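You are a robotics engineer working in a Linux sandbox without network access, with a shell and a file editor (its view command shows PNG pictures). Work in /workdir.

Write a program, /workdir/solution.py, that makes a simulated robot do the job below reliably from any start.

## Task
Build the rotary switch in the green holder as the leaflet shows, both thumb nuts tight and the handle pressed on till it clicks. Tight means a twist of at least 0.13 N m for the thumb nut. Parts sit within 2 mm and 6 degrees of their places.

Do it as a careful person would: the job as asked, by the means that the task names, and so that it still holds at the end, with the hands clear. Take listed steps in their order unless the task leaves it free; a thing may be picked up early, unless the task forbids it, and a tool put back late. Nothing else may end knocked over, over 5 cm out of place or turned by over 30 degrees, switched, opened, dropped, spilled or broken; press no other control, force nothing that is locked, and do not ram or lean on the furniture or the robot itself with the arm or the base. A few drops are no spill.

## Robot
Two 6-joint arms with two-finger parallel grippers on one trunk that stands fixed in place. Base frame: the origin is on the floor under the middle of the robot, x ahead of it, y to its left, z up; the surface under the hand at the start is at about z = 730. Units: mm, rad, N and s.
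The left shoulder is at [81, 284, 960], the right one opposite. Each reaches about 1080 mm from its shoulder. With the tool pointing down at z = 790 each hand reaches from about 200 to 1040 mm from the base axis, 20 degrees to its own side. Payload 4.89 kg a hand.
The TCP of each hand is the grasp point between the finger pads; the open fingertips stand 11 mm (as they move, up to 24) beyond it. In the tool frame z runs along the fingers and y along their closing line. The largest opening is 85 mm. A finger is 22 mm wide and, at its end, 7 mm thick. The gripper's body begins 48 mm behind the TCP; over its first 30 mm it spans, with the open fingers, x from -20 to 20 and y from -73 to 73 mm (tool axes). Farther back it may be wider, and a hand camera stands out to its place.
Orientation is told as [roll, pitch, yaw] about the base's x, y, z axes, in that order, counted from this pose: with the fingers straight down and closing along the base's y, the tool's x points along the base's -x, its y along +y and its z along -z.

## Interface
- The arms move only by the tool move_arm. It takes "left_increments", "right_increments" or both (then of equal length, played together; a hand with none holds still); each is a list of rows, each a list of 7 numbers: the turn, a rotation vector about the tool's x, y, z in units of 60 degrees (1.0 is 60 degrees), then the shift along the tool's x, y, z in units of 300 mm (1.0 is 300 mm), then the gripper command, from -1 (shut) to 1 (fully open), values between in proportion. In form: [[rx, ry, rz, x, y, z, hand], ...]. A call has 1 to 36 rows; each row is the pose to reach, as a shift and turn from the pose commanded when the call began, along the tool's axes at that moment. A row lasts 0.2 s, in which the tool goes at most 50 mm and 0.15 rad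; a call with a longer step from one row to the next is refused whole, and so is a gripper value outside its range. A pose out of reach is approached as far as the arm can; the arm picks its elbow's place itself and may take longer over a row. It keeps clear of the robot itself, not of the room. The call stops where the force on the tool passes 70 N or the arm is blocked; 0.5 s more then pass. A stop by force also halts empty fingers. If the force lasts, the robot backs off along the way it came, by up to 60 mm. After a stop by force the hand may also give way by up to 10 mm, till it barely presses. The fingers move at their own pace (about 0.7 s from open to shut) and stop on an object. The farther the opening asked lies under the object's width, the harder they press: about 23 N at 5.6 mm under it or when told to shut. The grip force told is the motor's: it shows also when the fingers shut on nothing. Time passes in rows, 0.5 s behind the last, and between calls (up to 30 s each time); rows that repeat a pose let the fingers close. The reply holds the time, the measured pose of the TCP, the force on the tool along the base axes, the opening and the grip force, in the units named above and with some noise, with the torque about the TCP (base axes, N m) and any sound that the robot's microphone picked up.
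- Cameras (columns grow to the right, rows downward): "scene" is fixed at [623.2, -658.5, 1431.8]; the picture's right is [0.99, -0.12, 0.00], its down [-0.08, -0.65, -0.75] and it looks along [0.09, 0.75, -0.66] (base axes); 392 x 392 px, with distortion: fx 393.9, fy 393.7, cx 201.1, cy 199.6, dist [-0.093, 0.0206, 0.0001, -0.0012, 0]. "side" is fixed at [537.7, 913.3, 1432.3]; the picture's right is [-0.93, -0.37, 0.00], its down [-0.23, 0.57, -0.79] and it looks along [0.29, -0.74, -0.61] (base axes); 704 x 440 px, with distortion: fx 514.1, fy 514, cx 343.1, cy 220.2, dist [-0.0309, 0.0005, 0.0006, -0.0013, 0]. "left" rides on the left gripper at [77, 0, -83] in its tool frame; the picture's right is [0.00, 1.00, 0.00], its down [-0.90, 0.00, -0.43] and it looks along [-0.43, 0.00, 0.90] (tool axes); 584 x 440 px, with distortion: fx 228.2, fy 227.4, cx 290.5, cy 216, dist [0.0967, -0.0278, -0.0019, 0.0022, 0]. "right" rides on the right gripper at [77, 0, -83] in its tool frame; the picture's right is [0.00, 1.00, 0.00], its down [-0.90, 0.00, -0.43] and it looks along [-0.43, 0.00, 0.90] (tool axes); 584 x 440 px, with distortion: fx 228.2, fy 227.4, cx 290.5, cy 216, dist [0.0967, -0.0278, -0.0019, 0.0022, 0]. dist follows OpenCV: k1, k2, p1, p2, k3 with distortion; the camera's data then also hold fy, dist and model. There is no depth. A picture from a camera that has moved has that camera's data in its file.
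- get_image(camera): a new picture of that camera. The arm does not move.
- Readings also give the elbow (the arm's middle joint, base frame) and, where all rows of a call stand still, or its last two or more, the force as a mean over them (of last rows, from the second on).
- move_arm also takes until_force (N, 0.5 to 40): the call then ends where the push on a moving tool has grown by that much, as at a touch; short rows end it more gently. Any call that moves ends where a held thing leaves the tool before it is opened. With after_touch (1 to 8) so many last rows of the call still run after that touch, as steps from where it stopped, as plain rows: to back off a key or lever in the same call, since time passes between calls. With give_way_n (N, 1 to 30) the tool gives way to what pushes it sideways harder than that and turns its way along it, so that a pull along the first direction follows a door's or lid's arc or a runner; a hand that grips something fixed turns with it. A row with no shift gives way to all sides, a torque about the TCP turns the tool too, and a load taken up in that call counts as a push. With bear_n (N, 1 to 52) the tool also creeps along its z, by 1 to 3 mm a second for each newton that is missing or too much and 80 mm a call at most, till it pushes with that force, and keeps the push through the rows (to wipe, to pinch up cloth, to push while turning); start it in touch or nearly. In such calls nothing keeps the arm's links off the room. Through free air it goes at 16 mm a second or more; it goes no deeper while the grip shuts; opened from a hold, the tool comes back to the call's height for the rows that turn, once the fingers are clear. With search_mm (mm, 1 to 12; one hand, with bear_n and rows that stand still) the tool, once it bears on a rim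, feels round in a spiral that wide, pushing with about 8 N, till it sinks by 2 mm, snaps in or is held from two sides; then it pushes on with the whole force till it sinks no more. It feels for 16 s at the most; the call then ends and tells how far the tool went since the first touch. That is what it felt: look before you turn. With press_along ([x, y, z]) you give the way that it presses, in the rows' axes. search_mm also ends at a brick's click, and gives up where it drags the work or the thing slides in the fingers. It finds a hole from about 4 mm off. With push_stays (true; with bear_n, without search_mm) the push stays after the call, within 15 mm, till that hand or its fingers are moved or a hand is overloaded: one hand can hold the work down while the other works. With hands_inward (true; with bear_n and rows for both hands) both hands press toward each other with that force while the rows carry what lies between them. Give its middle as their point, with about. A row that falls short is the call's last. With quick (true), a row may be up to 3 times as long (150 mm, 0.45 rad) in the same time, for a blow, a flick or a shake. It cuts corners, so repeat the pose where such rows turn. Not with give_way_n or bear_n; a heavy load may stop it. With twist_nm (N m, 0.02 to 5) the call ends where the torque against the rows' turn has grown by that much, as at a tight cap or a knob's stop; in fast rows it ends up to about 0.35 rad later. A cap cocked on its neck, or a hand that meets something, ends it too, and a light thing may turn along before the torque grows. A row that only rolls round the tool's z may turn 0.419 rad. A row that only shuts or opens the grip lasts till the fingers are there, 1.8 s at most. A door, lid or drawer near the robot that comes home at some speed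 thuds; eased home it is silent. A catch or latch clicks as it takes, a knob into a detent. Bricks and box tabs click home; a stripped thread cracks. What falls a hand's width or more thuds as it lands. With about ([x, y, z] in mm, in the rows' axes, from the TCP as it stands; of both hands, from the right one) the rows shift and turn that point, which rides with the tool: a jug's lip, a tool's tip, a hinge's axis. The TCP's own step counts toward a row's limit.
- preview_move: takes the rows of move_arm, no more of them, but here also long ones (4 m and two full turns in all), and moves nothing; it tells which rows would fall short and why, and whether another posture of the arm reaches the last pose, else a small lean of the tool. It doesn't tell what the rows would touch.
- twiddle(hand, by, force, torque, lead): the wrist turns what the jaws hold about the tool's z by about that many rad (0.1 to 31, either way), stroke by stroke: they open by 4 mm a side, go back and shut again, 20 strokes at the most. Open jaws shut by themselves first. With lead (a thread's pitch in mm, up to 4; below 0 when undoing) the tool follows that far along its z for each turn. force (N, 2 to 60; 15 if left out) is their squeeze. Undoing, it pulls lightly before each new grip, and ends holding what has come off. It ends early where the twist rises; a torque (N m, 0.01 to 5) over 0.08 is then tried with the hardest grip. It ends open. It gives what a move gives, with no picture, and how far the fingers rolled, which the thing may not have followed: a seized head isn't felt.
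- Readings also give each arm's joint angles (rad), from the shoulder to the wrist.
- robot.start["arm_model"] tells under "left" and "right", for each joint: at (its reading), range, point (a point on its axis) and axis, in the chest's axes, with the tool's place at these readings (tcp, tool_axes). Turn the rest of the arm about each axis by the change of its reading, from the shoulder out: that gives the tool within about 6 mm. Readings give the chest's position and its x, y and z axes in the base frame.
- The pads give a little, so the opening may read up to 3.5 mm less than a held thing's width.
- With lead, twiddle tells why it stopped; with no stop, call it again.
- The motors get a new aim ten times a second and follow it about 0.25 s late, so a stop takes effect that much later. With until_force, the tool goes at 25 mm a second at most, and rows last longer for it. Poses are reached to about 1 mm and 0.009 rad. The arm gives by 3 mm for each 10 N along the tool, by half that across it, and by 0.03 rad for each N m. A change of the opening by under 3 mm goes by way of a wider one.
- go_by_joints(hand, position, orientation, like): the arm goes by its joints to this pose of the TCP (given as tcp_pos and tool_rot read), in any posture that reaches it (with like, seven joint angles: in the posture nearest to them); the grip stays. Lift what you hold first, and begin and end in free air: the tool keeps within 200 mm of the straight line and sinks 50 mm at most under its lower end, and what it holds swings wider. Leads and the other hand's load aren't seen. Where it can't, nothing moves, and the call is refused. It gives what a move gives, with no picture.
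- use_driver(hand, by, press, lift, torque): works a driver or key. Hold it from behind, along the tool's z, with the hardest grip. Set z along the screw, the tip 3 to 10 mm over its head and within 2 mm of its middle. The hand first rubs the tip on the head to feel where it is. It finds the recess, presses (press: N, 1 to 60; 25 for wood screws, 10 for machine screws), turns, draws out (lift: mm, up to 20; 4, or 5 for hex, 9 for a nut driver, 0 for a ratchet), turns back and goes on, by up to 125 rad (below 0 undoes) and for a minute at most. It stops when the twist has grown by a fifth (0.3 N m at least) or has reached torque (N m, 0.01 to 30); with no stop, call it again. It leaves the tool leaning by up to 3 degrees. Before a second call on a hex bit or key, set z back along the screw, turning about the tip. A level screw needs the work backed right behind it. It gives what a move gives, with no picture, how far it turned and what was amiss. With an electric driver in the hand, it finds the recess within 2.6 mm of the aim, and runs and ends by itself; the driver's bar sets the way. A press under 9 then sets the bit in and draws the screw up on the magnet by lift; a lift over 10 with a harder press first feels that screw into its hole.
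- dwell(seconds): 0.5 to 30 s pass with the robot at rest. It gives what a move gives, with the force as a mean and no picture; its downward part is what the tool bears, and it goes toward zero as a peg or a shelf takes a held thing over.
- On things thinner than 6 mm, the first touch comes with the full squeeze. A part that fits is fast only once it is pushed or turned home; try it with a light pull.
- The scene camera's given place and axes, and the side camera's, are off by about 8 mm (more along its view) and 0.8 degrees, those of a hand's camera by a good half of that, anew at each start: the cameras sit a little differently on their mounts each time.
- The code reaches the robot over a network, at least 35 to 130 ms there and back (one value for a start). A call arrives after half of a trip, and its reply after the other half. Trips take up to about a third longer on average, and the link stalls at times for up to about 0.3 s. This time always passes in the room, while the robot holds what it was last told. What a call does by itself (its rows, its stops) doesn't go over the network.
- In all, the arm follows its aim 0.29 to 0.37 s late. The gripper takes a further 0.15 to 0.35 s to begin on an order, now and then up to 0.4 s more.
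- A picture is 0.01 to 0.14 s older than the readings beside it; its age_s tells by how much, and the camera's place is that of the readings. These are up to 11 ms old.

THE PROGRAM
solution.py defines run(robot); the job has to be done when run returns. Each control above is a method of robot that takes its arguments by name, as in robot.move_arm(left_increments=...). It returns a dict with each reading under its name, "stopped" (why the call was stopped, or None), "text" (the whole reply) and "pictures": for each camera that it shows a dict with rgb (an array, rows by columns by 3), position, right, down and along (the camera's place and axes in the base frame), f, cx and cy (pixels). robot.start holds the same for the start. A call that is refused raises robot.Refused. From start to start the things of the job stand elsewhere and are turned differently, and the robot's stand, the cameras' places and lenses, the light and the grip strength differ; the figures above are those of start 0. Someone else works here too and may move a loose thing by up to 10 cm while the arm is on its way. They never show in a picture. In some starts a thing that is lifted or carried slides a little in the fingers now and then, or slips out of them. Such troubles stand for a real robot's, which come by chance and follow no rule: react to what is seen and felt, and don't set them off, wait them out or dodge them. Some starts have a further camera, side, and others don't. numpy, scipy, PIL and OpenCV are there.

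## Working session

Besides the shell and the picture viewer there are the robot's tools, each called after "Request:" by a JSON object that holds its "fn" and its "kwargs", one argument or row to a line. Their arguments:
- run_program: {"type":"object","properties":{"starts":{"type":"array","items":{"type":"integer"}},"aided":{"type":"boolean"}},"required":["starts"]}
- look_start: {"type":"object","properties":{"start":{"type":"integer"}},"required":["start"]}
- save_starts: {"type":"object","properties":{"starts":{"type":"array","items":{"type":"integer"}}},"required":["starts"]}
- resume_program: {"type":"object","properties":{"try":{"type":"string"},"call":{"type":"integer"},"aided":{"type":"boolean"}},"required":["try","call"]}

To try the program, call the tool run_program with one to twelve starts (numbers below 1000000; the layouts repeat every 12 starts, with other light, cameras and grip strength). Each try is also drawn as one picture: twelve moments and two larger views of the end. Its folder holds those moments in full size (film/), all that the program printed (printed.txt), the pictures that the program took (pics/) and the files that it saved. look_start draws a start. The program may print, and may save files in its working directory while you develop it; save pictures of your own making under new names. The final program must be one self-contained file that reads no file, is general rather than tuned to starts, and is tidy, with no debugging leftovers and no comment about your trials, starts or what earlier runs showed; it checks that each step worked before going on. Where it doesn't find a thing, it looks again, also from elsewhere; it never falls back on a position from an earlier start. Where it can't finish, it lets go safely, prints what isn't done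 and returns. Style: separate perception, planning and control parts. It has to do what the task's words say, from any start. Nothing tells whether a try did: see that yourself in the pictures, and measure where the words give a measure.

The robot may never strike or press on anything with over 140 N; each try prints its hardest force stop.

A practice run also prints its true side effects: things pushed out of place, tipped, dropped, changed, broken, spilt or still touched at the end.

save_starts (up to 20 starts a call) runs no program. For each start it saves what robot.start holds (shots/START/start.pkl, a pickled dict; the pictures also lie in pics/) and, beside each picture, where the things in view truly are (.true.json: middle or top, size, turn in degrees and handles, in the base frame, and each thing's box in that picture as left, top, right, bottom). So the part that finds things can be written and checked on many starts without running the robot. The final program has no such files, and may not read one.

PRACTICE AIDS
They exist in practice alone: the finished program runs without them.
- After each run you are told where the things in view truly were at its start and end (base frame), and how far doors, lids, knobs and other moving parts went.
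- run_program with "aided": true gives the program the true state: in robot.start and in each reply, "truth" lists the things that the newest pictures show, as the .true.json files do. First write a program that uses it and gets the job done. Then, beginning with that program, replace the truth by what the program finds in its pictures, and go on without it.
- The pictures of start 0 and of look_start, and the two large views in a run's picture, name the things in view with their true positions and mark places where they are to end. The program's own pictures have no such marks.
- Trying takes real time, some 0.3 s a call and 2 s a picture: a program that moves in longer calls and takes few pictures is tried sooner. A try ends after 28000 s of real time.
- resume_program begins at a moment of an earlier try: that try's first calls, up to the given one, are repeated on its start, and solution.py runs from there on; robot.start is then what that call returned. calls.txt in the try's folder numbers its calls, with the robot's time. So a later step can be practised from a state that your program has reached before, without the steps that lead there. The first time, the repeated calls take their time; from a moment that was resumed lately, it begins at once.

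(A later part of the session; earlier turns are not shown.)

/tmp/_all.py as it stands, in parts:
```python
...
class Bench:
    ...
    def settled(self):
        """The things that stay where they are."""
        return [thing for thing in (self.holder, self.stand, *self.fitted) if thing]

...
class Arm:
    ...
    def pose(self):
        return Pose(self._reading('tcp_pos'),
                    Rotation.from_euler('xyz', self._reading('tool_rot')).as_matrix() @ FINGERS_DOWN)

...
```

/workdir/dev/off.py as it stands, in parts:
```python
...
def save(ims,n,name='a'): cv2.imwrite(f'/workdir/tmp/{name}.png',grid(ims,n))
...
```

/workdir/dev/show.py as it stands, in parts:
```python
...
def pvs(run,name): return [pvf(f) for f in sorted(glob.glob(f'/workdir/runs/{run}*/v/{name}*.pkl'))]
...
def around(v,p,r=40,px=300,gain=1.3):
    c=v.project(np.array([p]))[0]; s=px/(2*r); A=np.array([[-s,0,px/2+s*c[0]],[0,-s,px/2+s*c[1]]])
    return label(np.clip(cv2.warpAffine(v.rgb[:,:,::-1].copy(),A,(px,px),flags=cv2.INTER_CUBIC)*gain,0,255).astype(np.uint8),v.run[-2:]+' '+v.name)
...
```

```bash
cd /workdir/runs; for f in 022*/log.txt; do echo "${f:9:4} nuts: $(grep -E 'roll_to.*twist_nm.*stopped' $f | sed -E 's/.*T \[([^]]*)\].*/\1/' | awk '{printf "%s ",$3}') handle: $(grep -E 'heard' $f | grep -o -E '(_sink|_press_home)/[a-z_]+|heard: [a-z ]+' | paste -sd' ') $(grep 'PLACED handle' $f | tail -1 | cut -d' ' -f6-)"; done; grep -E 'roll_to.*twist_nm' 022_start6005/log.txt | sed -n 1,14p | cut -c1-330; cd ../dev; cat > t_tmp.py <<'E'
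from show import *
ims=[]
for i in range(6000,6012):
    v=pvs(f'022_start{i}','*')[-1]; H=v.settled[0].pose.p
    ims.append(around(v,H+(0,0,80),95,400,1.2))
save(ims,4)
E
python t_tmp.py
```

```text
6000 nuts: -0.18 -0.19 -0.2 -0.17  handle: _sink/feel heard: snap stops so far handle [0.37 0.88 0.43] [1.48 0.59 2.07] 0.51
6001 nuts: -0.1 -0.18 -0.14 -0.19  handle: _sink/feel heard: snap handle [ 0.38  0.39 -0.34] [ 0.84 -0.62 -0.48] 0.55
6002 nuts: -0.18 -0.14 -0.12 -0.11  handle: _sink/feel heard: snap stopped in row  handle [ 0.2   0.23 -1.11] [ 0.29  0.85 -0.02] 0.6
6003 nuts: -0.21 -0.23 -0.19 -0.08  handle: _sink/feel heard: snap stopped in row  handle [ 1.26  0.22 -0.66] [-0.63  0.34  0.94] 0.56
6004 nuts:  handle:  
6005 nuts: -0.18 -0.02 -0.16 -0.18  handle: _sink/feel heard: snap stopped in row  handle [ 0.3   0.56 -0.37] [-0.81 -1.08  1.36] 0.55
6006 nuts: -0.09 -0.01 -0.12 0.  handle: _sink/feel heard: snap stopped in row  handle [ 0.95 -0.06 -0.9 ] [-0.56  0.69  0.39] 0.56
6007 nuts: -0.11 -0.1 -0.09 -0.09  handle: _sink/feel heard: snap handle [ 0.46  0.73 -0.02] [1.   1.36 1.91] 0.6
6008 nuts: -0.18 -0.11 -0.2 -0.21  handle: heard: thud stopped in row  _sink/feel heard: snap stopped in row  handle [ 0.82 -0.21 -0.3 ] [-0.79 -1.02  0.66] 0.55
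6009 nuts: -0.19 -0.19 -0.18 -0.17  handle: _sink/feel heard: snap stopped in row  handle [ 1.16  0.58 -1.67] [0.34 0.36 0.12] 0.55
6010 nuts: -0.13 0.02 -0.08 -0.09  handle: _sink/search_downward heard: snap stopped in row  handle [ 0.28 -0.17  0.33] [ 0.3  -0.28  0.91] 0.51
6011 nuts: -0.1 -0.07 -0.09 -0.1  handle: _sink/feel heard: snap handle [ 0.44 -0.33  0.02] [ 0.08  0.15 -1.15] 0.54
[471 1014]      r _screw_down/roll_to 10 {'twist_nm': 0.2} p [740.1 -26.3 845.2] F [-0.4  1.7  2.9] T [-0.02 -0.13  0.01] gap 16.5 42.2 
[512 1114]      r _screw_down/roll_to 10 {'twist_nm': 0.2} p [740.6 -26.7 844.7] F [-2.1  0.9  0.2] T [0.02 0.07 0.06] gap 16.8 41.7 
[515 1120]      r _screw_down/roll_to 10 {'twist_nm': 0.2} p [741.  -25.8 845.2] F [-1.2  0.8  0.5] T [-0.05 -0.05  0.02] gap 16.5 41.8 
[518 1128]      r _screw_down/roll_to 10 {'twist_nm': 0.2} p [740.5 -26.7 844.6] F [ 0.4  0.9 -1.4] T [-0.01  0.01  0.02] gap 17.6 41.9 
[521 1135]      r _screw_down/roll_to 10 {'twist_nm': 0.2} p [741.3 -26.6 844.9] F [-1.9 -1.6 -1.2] T [-0.01  0.08  0.01] gap 17.7 42.0 
[524 1141]      r _screw_down/roll_to 10 {'twist_nm': 0.2} p [740.6 -26.8 844.9] F [-0.9  0.3  0.1] T [-0.03 -0.02 -0.18] gap 16.4 41.7 stopped in row 5 (right hand): the torque grew by the amount asked; the commanded pose is now the measured one
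[527 1146]      r _screw_down/roll_to 23 {'twist_nm': 0.2} p [739.5 -25.8 843.9] F [ 0.9 -0.7 -0.1] T [ 0.05  0.04 -0.02] gap 17.4 41.7 stopped in row 4 (right hand): the torque grew by the amount asked; the commanded pose is now the measured one
[548 1181]      r _screw_down/roll_to 10 {'twist_nm': 0.2} p [741.6  36.5 845.2] F [-1.5 -3.3  1. ] T [-0.1  -0.05  0.02] gap 18.1 41.6 
[589 1284]      r _screw_down/roll_to 10 {'twist_nm': 0.2} p [741.   36.1 844.6] F [-0.9  0.3  0.1] T [-0.05 -0.04  0.01] gap 16.7 42.0 
[592 1291]      r _screw_down/roll_to 10 {'twist_nm': 0.2} p [740.3  36.1 844.8] F [-0.2 -0.6  0.1] T [0.01 0.04 0.  ] gap 17.2 41.5 
[595 1298]      r _screw_down/roll_to 10 {'twist_nm': 0.2} p [740.3  35.8 845.3] F [-2.  -0.9  2.5] T [0.   0.06 0.01] gap 17.5 42.4 
[598 1306]      r _screw_down/roll_to 10 {'twist_nm': 0.2} p [740.6  35.7 845.1] F [-1.1 -1.3 -0.1] T [-0.01 -0.01 -0.16] gap 18.1 41.6 stopped in row 10 (right hand): the torque grew by the amount asked; the commanded pose is now the measured one
[601 1311]      r _screw_down/roll_to 23 {'twist_nm': 0.2} p [740.1  36.  844.1] F [-0.4 -0.1  0.2] T [-0.01 -0.02 -0.18] gap 16.5 41.8 stopped in row 7 (right hand): the torque grew by the amount asked; the commanded pose is now the measured one
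```

View /workdir/tmp/a.png

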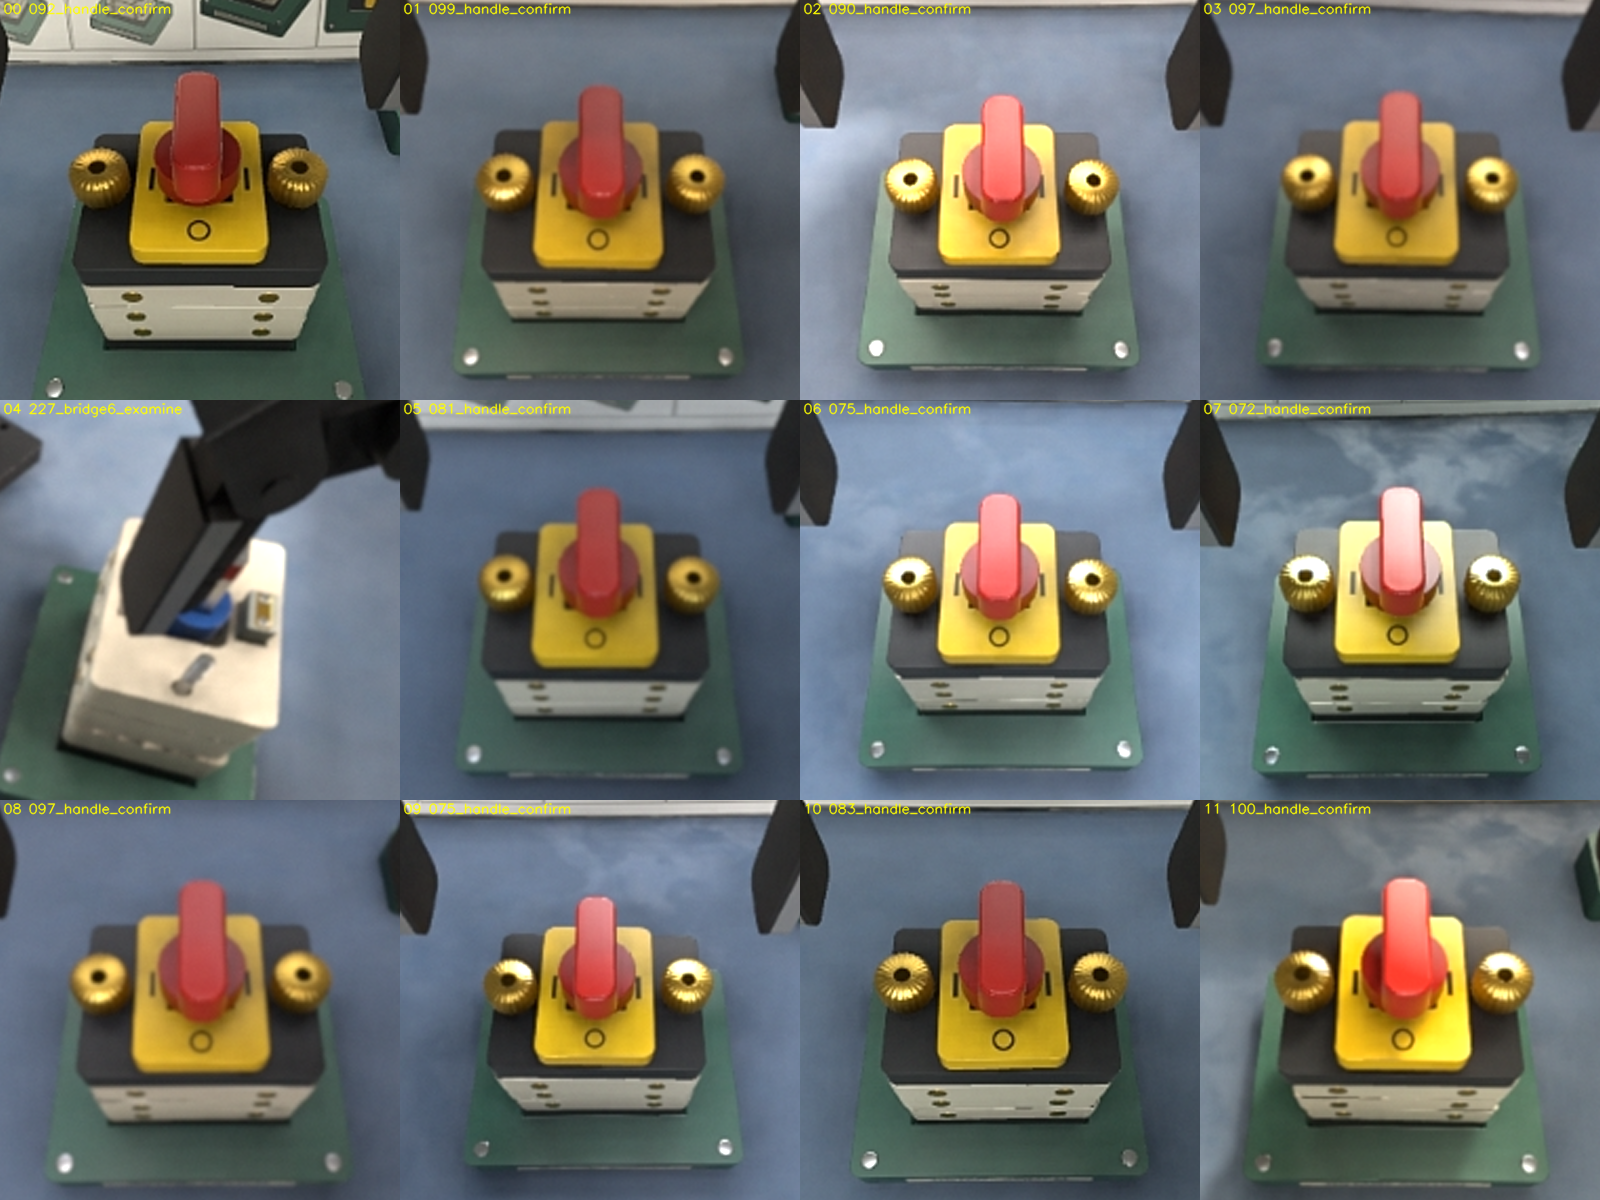

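View /workdir/runs/022_start6005/film.png

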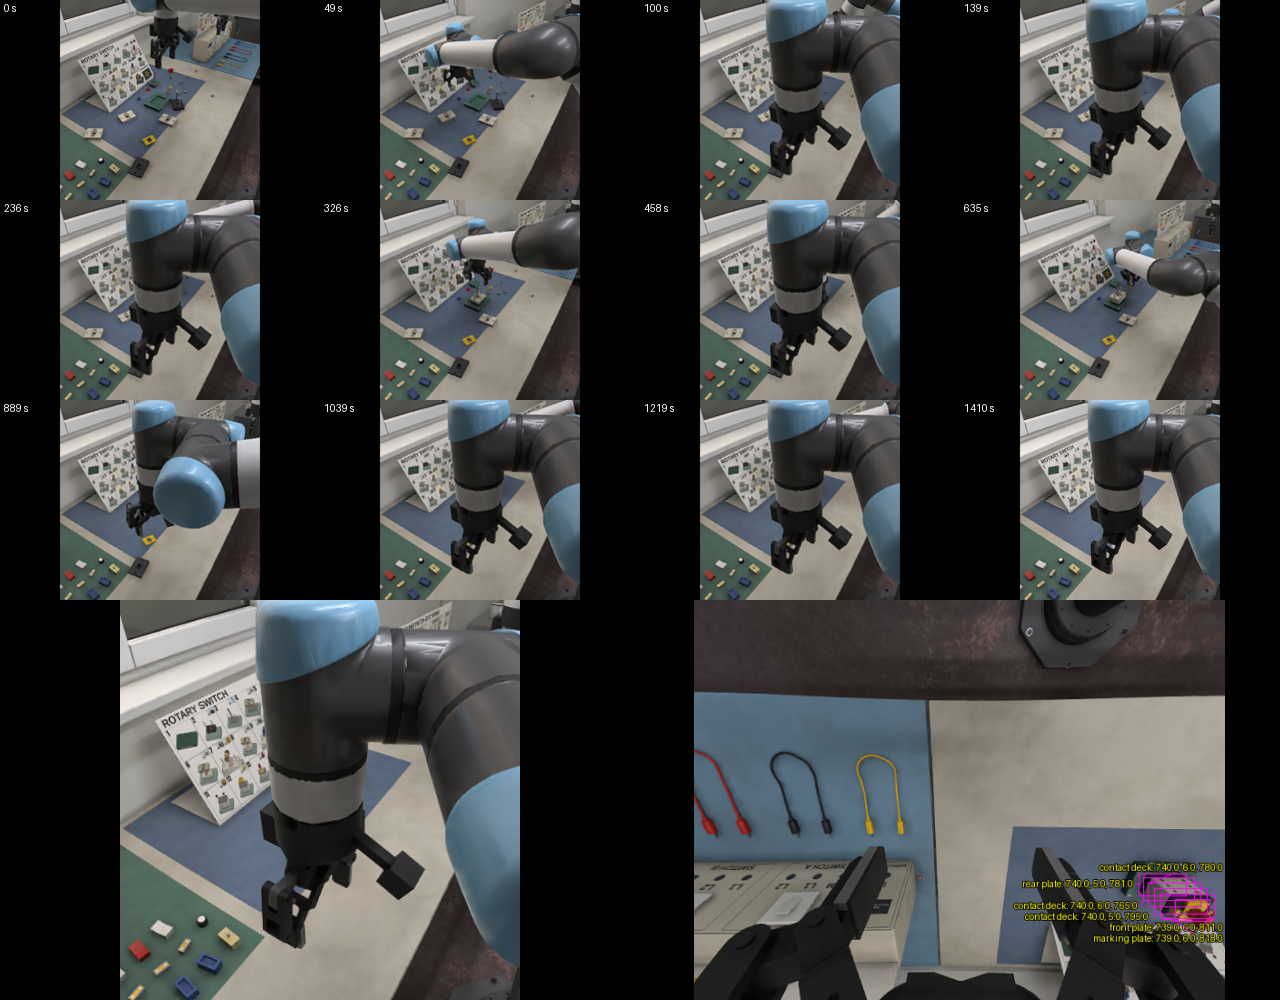

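```bash
cd /workdir; ls; wc -l src/*; cat src/a_head.py src/b_geometry.py src/c_kit.py
```

```text
data
dev
pics
runs
shots
solution.py
src
start0
tmp
    14 src/a_head.py
   174 src/b_geometry.py
   384 src/c_kit.py
   584 src/d_perception.py
   114 src/e_bench.py
   350 src/f_planning.py
   223 src/g_control.py
   466 src/h_job.py
  2309 total
"""Builds the rotary switch in the green holder, step by step as the leaflet shows.

Sections: geometry, the kit (shapes and steps), perception, planning, control, the job.
Lengths are in mm, angles in rad, forces in N; poses are in the base frame unless named otherwise.
"""
import re
from dataclasses import dataclass
from functools import cached_property
from itertools import islice, product

import cv2
import numpy as np
from scipy.spatial.transform import Rotation


# ======================================================================================
# Geometry
# ======================================================================================

UP = np.array([0.0, 0.0, 1.0])
FINGERS_DOWN = np.diag([-1.0, 1.0, -1.0])
QUARTER = np.pi / 2
SIDES = (-1, 1)


def turn(vector):
    """Rotation matrix of a rotation vector."""
    return cv2.Rodrigues(np.asarray(vector, float))[0]


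def turn_vector(matrix):
    return Rotation.from_matrix(matrix).as_rotvec()


def about_z(angle):
    c, s = np.cos(angle), np.sin(angle)
    return np.array([[c, -s, 0.0], [s, c, 0.0], [0.0, 0.0, 1.0]])


def wrap(angle, period=2 * np.pi):
    return (angle + period / 2) % period - period / 2


def norm(vectors):
    return np.linalg.norm(vectors, axis=-1)


def unit(vectors):
    return vectors / np.maximum(norm(vectors), 1e-9)[..., None]


class Pose:
    """A rigid placement: position p and axes R (as columns)."""

    def __init__(self, p=(0, 0, 0), R=None):
        self.p = np.array(p, float)
        self.R = np.eye(3) if R is None else R

    @staticmethod
    def upright(x, y, z, yaw=0.0):
        return Pose((x, y, z), about_z(yaw))

    def __matmul__(self, other):
        return Pose(self.p + self.R @ other.p, self.R @ other.R)

    def inverse(self):
        return Pose(-self.R.T @ self.p, self.R.T)

    def apply(self, points):
        return np.asarray(points) @ self.R.T + self.p

    def local(self, points):
        return (np.asarray(points) - self.p) @ self.R

    def shifted(self, by):
        return Pose(self.p + by, self.R)

    def raised(self, by):
        return self.shifted(UP * by)

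    def at_height(self, z):
        return self.raised(z - self.p[2])

    def spun(self, angle, pivot):
        """Turned about the upright line through the pivot."""
        spin = about_z(angle)
        return Pose(pivot + spin @ (self.p - pivot), spin @ self.R)

    @property
    def yaw(self):
        return np.arctan2(self.R[1, 0], self.R[0, 0])

    @property
    def tilt(self):
        return np.arccos(np.clip(self.R[2, 2], -1, 1))


def distance_between(a, b):
    """The level distance between two poses."""
    return norm((a.p - b.p)[:2])


def close_to(a, b, distance, angle):
    return norm(a.p - b.p) < distance and norm(turn_vector(a.R.T @ b.R)) < angle


def mean_pose(poses):
    return Pose(np.mean([p.p for p in poses], 0), Rotation.from_matrix([p.R for p in poses]).mean().as_matrix())


def tool_axes(yaw, lean=(0.0, 0.0)):
    """Axes of a tool turned by yaw whose fingers then swing from straight down toward lean (x, y)."""
    return turn((lean[1], -lean[0], 0.0)) @ about_z(yaw) @ FINGERS_DOWN


def yaw_and_lean(axes):
    """The inverse of tool_axes."""
    lean = unit(axes[:2, 2]) * np.arccos(np.clip(-axes[2, 2], -1, 1))
    flat = turn((-lean[1], lean[0], 0.0)) @ axes @ FINGERS_DOWN
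    return np.arctan2(flat[1, 0], flat[0, 0]), lean


def box_distance(points, boxes, most=40.0):
    """The least distance from any of the points to any of the boxes (low corner, high corner)."""
    outside = np.maximum(np.maximum(boxes[:, 0] - points[:, None], points[:, None] - boxes[:, 1]), 0)
    return float(norm(outside).min(initial=most))


class Kinematics:
    """Reach and wrist range of one arm, from the arm model that the robot reports."""

    MAX_STRETCH = 0.998
    MIN_STRETCH = 0.3
    FOREARM_ROOM = 76.0

    def __init__(self, model, chest):
        points = np.array(model['point'], float)
        hinge = np.array(model['axis'][1], float)
        tcp, along = np.array(model['tcp'], float), np.array(model['tool_axes'][2], float)

        def span(a, b):
            return norm(np.cross(b - a, hinge))

        self.shoulder = points[0] + chest
        self.upper_arm, self.forearm = span(points[1], points[3]), span(points[3], points[4])
        self.hand = abs((tcp - points[5]) @ along)
        wrist = tcp - self.hand * along
        self.offset = (wrist - points[0]) @ hinge
        self.knuckle = span(points[4], wrist)
        self.roll_limit = model['range'][6][1] - 0.1
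        self.keep_out = np.zeros((0, 2, 3))     # boxes that the forearm has to stay clear of

    def _posture(self, pose):
        """The arm's heading, the end of its forearm from the shoulder, and the wrist's roll."""
        wrist = pose.p - self.hand * pose.R[:, 2] - self.shoulder
        distance = max(norm(wrist[:2]), abs(self.offset) + 1)
        heading = np.arctan2(wrist[1], wrist[0]) - np.arcsin(self.offset / distance)
        hinge = np.array([-np.sin(heading), np.cos(heading), 0.0])
        outward = unit(np.cross(pose.R[:, 2], hinge))
        roll = np.arctan2(pose.R[:, 1] @ -outward, pose.R[:, 1] @ np.cross(outward, pose.R[:, 2]))
        return heading, wrist - self.offset * hinge - self.knuckle * outward, roll

    def _forearm_room(self, end):
        length = norm(end)
        ahead = end / length
        along = (length ** 2 + self.upper_arm ** 2 - self.forearm ** 2) / (2 * length)
        elbow = ahead * along + unit(UP - ahead * ahead[2]) * np.sqrt(max(self.upper_arm ** 2 - along ** 2, 0))
        return box_distance(self.shoulder + np.linspace(elbow, end, 16), self.keep_out, 100.0)

    def heading(self, pose):
        return self._posture(pose)[0]

    def stretch(self, pose):
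        return norm(self._posture(pose)[1]) / (self.upper_arm + self.forearm)

    def roll(self, pose):
        return self._posture(pose)[2]

    def reaches(self, *poses):
        return all(self.MIN_STRETCH < norm(end) / (self.upper_arm + self.forearm) < self.MAX_STRETCH
                   and abs(roll) < self.roll_limit and self._forearm_room(end) > self.FOREARM_ROOM
                   for _, end, roll in map(self._posture, poses))

    def unwound_yaw(self, pose):
        """The tool's yaw, counted so that going evenly between two of them keeps the wrist in range."""
        near = self.heading(pose) + self.roll(pose)
        return near + wrap(yaw_and_lean(pose.R)[0] - near)


# ======================================================================================
# The hand and the kit
# ======================================================================================

TABLE = 730.0
FULL_GAP = 85.0
CAMERA_TILT = np.arctan2(0.43, 0.9028)
CAMERA_IN_TOOL = Pose((76.9, 0.0, -82.75), np.array([[0, -np.cos(CAMERA_TILT), -np.sin(CAMERA_TILT)],
                                                     [1, 0, 0],
                                                     [0, -np.sin(CAMERA_TILT), np.cos(CAMERA_TILT)]]))


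def fingertip(gap):
    """How far the fingertips stand beyond the TCP: they swing on links as the gripper shuts."""
    return np.sqrt(57.5 ** 2 - (37 - (85.4 - gap) / 2) ** 2) - 33


FINGER_BOXES = 5


def hand_boxes(gap):
    """The hand as boxes (low corner, high corner) in the tool frame; each has a mirror image in y."""
    half, tip = gap / 2, fingertip(gap)
    return np.array([
        [(-11, half, tip - 5), (11, half + 7, tip)],
        [(-11, half, tip - 38), (11, half + 13, tip - 5)],
        [(-14, half, tip - 58), (14, half + 31, tip - 38)],
        [(-19.5, 7, -48), (19.5, half + 19, tip - 37)],
        [(-20, 0, -107), (20, 62 + half * 0.28, -48)],
        [(-58, 0, -150), (40, 40, -85)],
        [(40, 0, -130), (98, 28, -78)],
        [(-60, 0, -310), (60, 60, -150)]], float)


@dataclass(frozen=True)
class Prism:
    """An upright block or, if hollow, a recess. Its plan is a rounded rectangle or (radius None) an ellipse."""
    size: tuple
    span: tuple
    radius: float | None = 0.0
    at: tuple = (0.0, 0.0)
    hollow: bool = False
    trust: tuple = (1.0, 0.3, 0.6)      # how well its top edge, foot and flanks show in pictures

    @property
    def corners(self):
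        """Those of the plan, if they are sharp."""
        if self.radius is None or self.radius > 1:
            return []
        return [self.at + (np.array(self.size) / 2 - 0.25 * self.radius) * signs for signs in product(SIDES, SIDES)]

    def outline(self, spacing):
        """Points round the plan and their outward normals."""
        half = np.array(self.size) / 2
        if self.radius is None:
            angles = np.linspace(0, 2 * np.pi, max(8, int(np.pi * half.sum() / spacing)), endpoint=False)
            circle = np.c_[np.cos(angles), np.sin(angles)]
            return circle * half + self.at, unit(circle / half)
        points, normals = [], []
        for quadrant in range(4):
            a, b = half[::-1] if quadrant % 2 else half
            straight = b - max(self.radius, 0.7)
            along = np.linspace(-straight, straight, max(2, int(2 * straight / spacing) + 1))
            count = int(self.radius * QUARTER / spacing)
            angles = (np.arange(count) + 0.5) / max(count, 1) * QUARTER
            arc = np.c_[np.cos(angles), np.sin(angles)]
            flat = about_z(quadrant * QUARTER)[:2, :2].T
            points += [np.c_[np.full(len(along), a), along] @ flat, ((a, b) + (arc - 1) * self.radius) @ flat]
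            normals += [np.tile(flat[0], (len(along), 1)), arc @ flat]
        return np.concatenate(points) + self.at, np.concatenate(normals)

    def grid(self, step):
        """Points over the top."""
        x, y = (np.arange(-int(s / 2 / step), int(s / 2 / step) + 1) * step + c for s, c in zip(self.size, self.at))
        points = np.array([(a, b, self.span[1]) for a, b in product(x, y)])
        return points[self.covers(points)]

    def covers(self, points, margin=0.0):
        """Which points lie within the plan, grown by the margin."""
        x, y = np.abs(points[..., 0] - self.at[0]), np.abs(points[..., 1] - self.at[1])
        a, b = (max(size / 2 + margin, 0.01) for size in self.size)
        if self.radius is None:
            return (x / a) ** 2 + (y / b) ** 2 <= 1
        r = self.radius
        return np.maximum(x - a + r, 0) ** 2 + np.maximum(y - b + r, 0) ** 2 <= r * r


def recess(size, span, radius=0.0, at=(0.0, 0.0), floor=0.0, rim=1.0):
    return Prism(size, span, radius, at, True, (rim, floor, 0.0))


def mark(size, z, radius=0.0, at=(0.0, 0.0), trust=1.0):
    """Something flat on a face, which shows by its outline only."""
    return Prism(size, (z - 0.01, z), radius, at, True, (trust, 0.0, 0.0))


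class Shape:
    """A thing as prisms in its own frame, whose origin is the middle of its underside.

    Its tips are the turns (about x and y, in degrees) with which it may come to rest after a fall.
    Its anchor is the point by whose colour it is then spotted.
    """

    def __init__(self, name, colour, prisms, symmetry=np.pi, tips=(), anchor=None):
        self.name, self.colour, self.prisms, self.symmetry = name, colour, prisms, symmetry
        self.attitudes = [turn(np.radians([x, y, 0])) for x, y in ((0, 0), *tips)]
        self.blocks = [p for p in prisms if not p.hollow]
        self.height = max(p.span[1] for p in self.blocks)
        self.radius = max(norm(p.outline(1.0)[0]).max() for p in self.blocks)
        self.spacing = float(np.clip(self.radius / 16, 0.9, 3.0))
        rims = [(p, *p.outline(self.spacing), z, trust) for p in prisms
                for z, trust in zip(p.span[::-1], p.trust) if trust]
        self.rim_points = np.concatenate([np.c_[xy, np.full(len(xy), z)] for _, xy, _, z, _ in rims])
        self.rim_tangents = np.concatenate([np.c_[-n[:, 1], n[:, 0], np.zeros(len(n))] for _, _, n, _, _ in rims])
        self.rim_trust = np.concatenate([np.full(len(xy), trust) for _, xy, _, _, trust in rims])
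        self.flanks = [(p, p.outline(0.4)[0]) for p in self.blocks if p.trust[2]]
        self.levels = np.unique([z for p in prisms for z in p.span] + list(np.arange(4.0, self.height, 4.0)))
        self.skin = self._skin()
        self.box = np.array([self.skin.min(0), self.skin.max(0)])
        self.middle = self.box.mean(0)
        self.size = self.box[1] - self.box[0]
        self.anchor = self.middle if anchor is None else np.array(anchor, float)
        self.face = self._face()
        self.girdle = self.skin[np.abs(self.skin[:, 2] - self.anchor[2]) < 4] * (0.8, 0.8, 0) + self.anchor * UP

    @property
    def is_plate(self):
        return self.radius > 25

    def resting_poses(self, place):
        """Its pose in each attitude, with its anchor over the place and its lowest point level with it."""
        return [Pose(place - (*(axes @ self.anchor)[:2], (self.skin @ axes[2]).min()), axes)
                for axes in self.attitudes]

    def _skin(self):
        """Points over the outside, for keeping clear of it."""
        rings = []
        for block in self.blocks:
            outline = block.outline(3.0)[0]
            for z in np.linspace(*block.span, 2 + int(np.diff(block.span)[0] / (8 if self.is_plate else 4))):
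                rings.append(np.c_[outline, np.full(len(outline), z)])
            rings.append(block.grid(8.0))
        return np.concatenate(rings)

    def _face(self):
        """Points on the first block's top, away from edges, where its colour shows."""
        block = self.prisms[0]
        top = block.grid(self.spacing * 1.3)
        keep = block.covers(top, -1.0)
        for other in self.prisms[1:]:
            if other.span[1] >= block.span[1] > other.span[0] - 0.1 and other.span[1] - other.span[0] > 0.1:
                keep &= ~other.covers(top, 1.0)
        return top[keep]

    def solid(self, points, margin=0.0):
        inside = np.zeros(points.shape[:-1], bool)
        for prism in self.prisms:
            grow = -margin if prism.hollow else margin
            within = (points[..., 2] > prism.span[0]) & (points[..., 2] < prism.span[1]) & prism.covers(points, grow)
            inside = inside & ~within if prism.hollow else inside | within
        return inside

    def hides(self, points, eye, margin=-0.15):
        """Which points this shape hides from the eye; all in its own frame."""
        rays, steepness = unit(eye - points), unit(eye - self.middle)[2]
        levels = np.r_[self.levels - 0.05 * np.sign(steepness), self.levels + 0.4 * np.sign(steepness)]
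        lengths = (levels - points[:, 2:]) / np.where(np.abs(rays[:, 2:]) < 1e-3, 1e-3, rays[:, 2:])
        if abs(steepness) < 0.6:
            lengths = np.c_[lengths, np.tile(0.4 * 1.6 ** np.arange(9), (len(points), 1))]
        ahead = (lengths > 0.12) & (lengths < norm(eye - points)[:, None])
        return (self.solid(points[:, None] + lengths[..., None] * rays[:, None], margin) & ahead).any(1)

    def edges(self, eye, up):
        """Points on the edges that show from the eye, their tangents and how far each is trusted."""
        points, tangents, trust = [self.rim_points], [self.rim_tangents], [self.rim_trust]
        for block, outline in self.flanks:
            to_middle, to_outline = np.array(block.at) - eye[:2], outline - eye[:2]
            bearing = np.arctan2(to_outline @ (-to_middle[1], to_middle[0]), to_outline @ to_middle)
            lines = [] if block.covers(eye, 2.0) else outline[[bearing.argmin(), bearing.argmax()]]
            z = np.arange(block.span[0] + 1.5, block.span[1] - 1, self.spacing * (1.5 if up[2] > 0.8 else 1.0))
            for line in block.corners if up[2] < 0.8 and block.corners else lines:
                points.append(np.c_[np.tile(line, (len(z), 1)), z])
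                tangents.append(np.tile(UP, (len(z), 1)))
                trust.append(np.full(len(z), block.trust[2]))
        points, tangents, trust = map(np.concatenate, (points, tangents, trust))
        if up[2] < 0.8:
            trust = np.where(points @ up > (self.skin @ up).min() + 1.5, 1.0, 0.3)
        seen = ~self.hides(points, eye)
        return points[seen], tangents[seen], trust[seen]


@dataclass(eq=False)
class Thing:
    """A shape at a pose, with how strongly the pictures speak for it."""
    shape: Shape
    pose: Pose
    score: float = 1.0

    @property
    def skin(self):
        return self.pose.apply(self.shape.skin)

    @property
    def middle(self):
        return self.pose.apply(self.shape.middle)

    @property
    def footing(self):
        """The point under its anchor that is level with its lowest point."""
        return np.array([*self.pose.apply(self.shape.anchor)[:2], self.skin[:, 2].min()])

    @property
    def heading(self):
        """The direction of the more level of its x and y axes."""
        axis = self.pose.R[:, np.abs(self.pose.R[2, :2]).argmin()]
        return np.arctan2(axis[1], axis[0])

    @property
    def is_upright(self):
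        """Whether it stands as the kit was laid out: on the table or, for the spindle, at the height of its stand."""
        level = TABLE + (SPINDLE_IN_STAND.p[2] if self.shape is SPINDLE else 0.0)
        return self.pose.tilt < 0.01 and abs(self.pose.p[2] - level) < 0.1

    def in_line_with(self, seat):
        """Whether it is in the seat or on the straight way down into it."""
        askew = wrap(self.pose.yaw - seat.yaw, self.shape.symmetry) if self.shape.symmetry else 0.0
        return distance_between(self.pose, seat) < 3.5 and self.pose.tilt < 0.3 and abs(askew) < 0.25

    def is_seen_in(self, seat):
        return (self.score > 0.3 and self.in_line_with(seat) and self.pose.tilt < 0.1
                and norm(self.pose.p - seat.p) < 2.6)

    def hides(self, points, eye, margin):
        return self.shape.hides(self.pose.local(points), self.pose.local(eye), margin)

    def covers(self, points, margin=0.0):
        """Which points lie within its plan."""
        if self.pose.tilt > 0.5:
            return norm((np.asarray(points)[..., None, :] - self.skin)[..., :2]).min(-1) < margin + 4
        return np.any([block.covers(self.pose.local(points), margin) for block in self.shape.blocks], 0)


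ROD_OFFSET = 31.0
BRIDGE_OFFSET = 19.0


def rod_holes(height):
    return [recess((6.1, 6.1), (0, height), None, (s * ROD_OFFSET, 0), floor=0.02) for s in SIDES]


def cam(name, colour, size):
    return Shape(name, colour, [Prism(size, (0, 10.8), None), recess((10.6, 7.6), (0, 10.8), floor=0.02)],
                 tips=[(90, 0) if size[0] > size[1] else (0, 90)])


def screws(at, z):
    return [mark((6.4, 6.4), z + 0.8, None, (x * at[0], y * at[1]), 0.4) for x in SIDES for y in SIDES]


LEAFLET = Shape('leaflet', 'ivory', [Prism((297, 420), (0, 1), at=(148.5, 0), trust=(1, 0, 0))])
LEAFLET_AXES = turn((0, -np.pi / 3, 0))
HOLDER = Shape('holder', 'green', [Prism((124.5, 99.8), (0, 17.8), 5, trust=(1, 0.1, 0.3)),
                                   recess((77, 57), (10, 17.8), floor=0.3), *screws((54.5, 43), 17.8)])
STAND = Shape('spindle stand', 'green', [Prism((55, 45), (0, 21.8), 5), *screws((19.5, 15.5), 21.8)])
LEANING = ((12, 0), (0, 10))
OVERTURNED = ((90, 0), (0, 90), (180, 0))
SPINDLE = Shape('spindle', 'red', [Prism((10, 7), (0, 87.5), trust=(0.5, 0.02, 1.0)),
                                   Prism((10, 7), (80.3, 84.8), trust=(0.3, 0.3, 0.0))],
                tips=((90, 0), (78, 0), (102, 0), (0, 90)), anchor=(0, 0, 82.5))
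REAR_PLATE = Shape('rear plate', 'black', [
    Prism((76, 56), (0, 17.8), 4), recess((10.6, 7.5), (8, 17.8)),
    *[Prism((4.6, 4.6), (17.8, 80.5), None, (s * ROD_OFFSET, 0), trust=(0.2, 0, 0.7)) for s in SIDES]], tips=LEANING)
UNDERSIDE = recess((32, 51), (0, 7), floor=0.02, rim=0.0)
DECK = Shape('deck', 'ivory', [
    Prism((75.8, 56), (0, 14.9), 3.6), *rod_holes(14.9), UNDERSIDE,
    *[recess((17, 10), (10.5, 14.9), at=(0, s * BRIDGE_OFFSET)) for s in SIDES],
    recess((26, 24.2), (10.5, 14.9), 4), recess((14.8, 12), (7, 10.5), 2, floor=0.02)], tips=LEANING + OVERTURNED)
FRONT_PLATE = Shape('front plate', 'black', [
    Prism((76, 55.8), (0, 10.9), 4), *rod_holes(10.9), UNDERSIDE,
    Prism((19.6, 16.8), (10.9, 17), trust=(0.7, 0.2, 0.3)), recess((14, 11), (7, 17), 2, floor=0.02)],
    tips=LEANING + OVERTURNED)
MARKING_PLATE = Shape('marking plate', 'yellow', [Prism((40, 52), (0, 7.8), 4), recess((21, 18), (0, 7.8))],
                      tips=((15, 0), (0, 20)))
RED_CAM = cam('red cam', 'red', (23.8, 17))
YELLOW_CAM = cam('yellow cam', 'yellow', (19, 21.8))
BLUE_CAM = cam('blue cam', 'blue', (21.8, 20))
BRIDGE = Shape('bridge', 'contact', [Prism((15.7, 9), (0, 10.6), 1), mark((13.4, 4.6), 11.3, trust=0.8),
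                                     *[mark((3.6, 3.6), 11.6, None, (s * 4.8, 0), 0.3) for s in SIDES]],
               tips=OVERTURNED)
NUT = Shape('thumb nut', 'brass', [Prism((17.2, 17.2), (3.5, 12), None), mark((5, 5), 12.7, None),
                                   Prism((12.6, 12.6), (0, 3.5), None, trust=(0, 0.1, 0.3)),
                                   mark((5, 5), -0.1, None)], 0, tips=((90, 0), (180, 0)))
HANDLE = Shape('handle', 'red', [Prism((37, 11.2), (9.3, 25), 3.5, trust=(1, 0.2, 0.6)),
                                 Prism((25.7, 25.7), (0, 9.3), None, trust=(0.6, 0.3, 0.6))],
               tips=((112, 0), (180, 0), (0, 90)))

SPINDLE_IN_STAND = Pose((0, 0, 4))


@dataclass(frozen=True)
class Grip:
    """How the fingers take a part."""
    along: str              # the part's axis along which they close
    width: float
    tip: float              # height of the fingertips over its underside
    offset: float = 0.0     # of the fingers from its middle, across the closing line
    pivot: float = 10.0     # how far behind the fingertips a pitched hand keeps that offset

    def hold(self, pitch=0.0):
        """The tool's pose in the part's frame, with the fingers pitched about the closing line."""
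        yaw = QUARTER if self.along == 'x' else 0.0
        across = about_z(yaw)[:, 0]
        axes = tool_axes(yaw, across[:2] * pitch)
        tips = across * (self.offset + self.pivot * np.sin(pitch)) + UP * (self.tip + 11 * abs(np.sin(pitch)))
        return Pose(tips - axes[:, 2] * fingertip(self.width), axes)


FITTING_GRIPS = {       # these leave the fingers room where the part goes
    REAR_PLATE: [Grip('y', 56, 9.5, pivot=52)],
    SPINDLE: [Grip('x', 10, 66)],
    DECK: [Grip('y', 56, 8.5)],
    RED_CAM: [Grip('y', 17, 5.5)],
    YELLOW_CAM: [Grip('x', 19, 5.5), Grip('y', 21.8, 5.5)],
    BLUE_CAM: [Grip('y', 20, 5.5)],
    BRIDGE: [Grip('x', 16, 5.5, -6.5), Grip('x', 16, 5.5, 6.5)],
    FRONT_PLATE: [Grip('y', 56, 3)],
    NUT: [Grip('y', 17.2, 1.8)],
    MARKING_PLATE: [Grip('y', 52, 2)],
    HANDLE: [Grip('y', 13.0, 11.5)]}


def shifting_grips(shape):
    """Grips that will do for moving a part to another place on the table."""
    if shape in (REAR_PLATE, NUT):
        return FITTING_GRIPS[shape]
    if shape is HANDLE:
        return [*FITTING_GRIPS[shape], Grip('x', 37.5, 13)]
    block = shape.blocks[0]
    tip = max(2.0, block.span[0] + 2, block.span[1] - 12)
    return [Grip('y', block.size[1], tip), Grip('x', block.size[0], tip)]


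@dataclass(frozen=True)
class Step:
    """One part of the leaflet. Its seat is in the holder's frame, whose x runs along the line of the rods."""
    name: str
    shape: Shape
    seat: Pose
    entry: float        # the height of its underside at which it first meets the others

    @property
    def end(self):
        """Its place in the finished switch: a nut runs on down from its seat."""
        return self.seat.at_height(PLATE_TOP) if self.shape is NUT else self.seat

    @property
    def waiting_height(self):
        """Where it is held for a last look before it goes down."""
        return (self.entry if self.shape in (REAR_PLATE, SPINDLE) else SPINDLE_TOP) + 9


SPINDLE_TOP = 103.0
ROD_TOP = 91.0
PLATE_TOP = 84.0
THREAD_START = 88.5         # a nut's underside when it rests on the rod's end
NUT_PITCH = 0.8


def leaflet_steps():
    def step(name, shape, entry, x=0.0, y=0.0, z=0.0, yaw=0.0):
        return Step(name, shape, Pose.upright(x, y, z, yaw), entry)

    steps = [step('rear plate', REAR_PLATE, HOLDER.height, z=10), step('spindle', SPINDLE, 28, z=15)]
    for level, shape in enumerate((RED_CAM, YELLOW_CAM, BLUE_CAM)):
        z = 28 + 15 * level
        steps += [step(f'deck {level + 1}', DECK, SPINDLE_TOP, z=z), step(shape.name, shape, SPINDLE_TOP, z=z + 10.5)]
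        steps += [step(f'bridge {2 * level + n + 1}', BRIDGE, z + 15, y=side * BRIDGE_OFFSET, z=z + 10.5)
                  for n, side in enumerate(SIDES)]
    steps.append(step('front plate', FRONT_PLATE, SPINDLE_TOP, z=73))
    steps += [step(f'thumb nut {n + 1}', NUT, ROD_TOP, x=side * ROD_OFFSET, z=THREAD_START)
              for n, side in enumerate(SIDES)]
    return steps + [step('marking plate', MARKING_PLATE, SPINDLE_TOP, z=PLATE_TOP),
                    step('handle', HANDLE, SPINDLE_TOP, z=93, yaw=QUARTER)]
```

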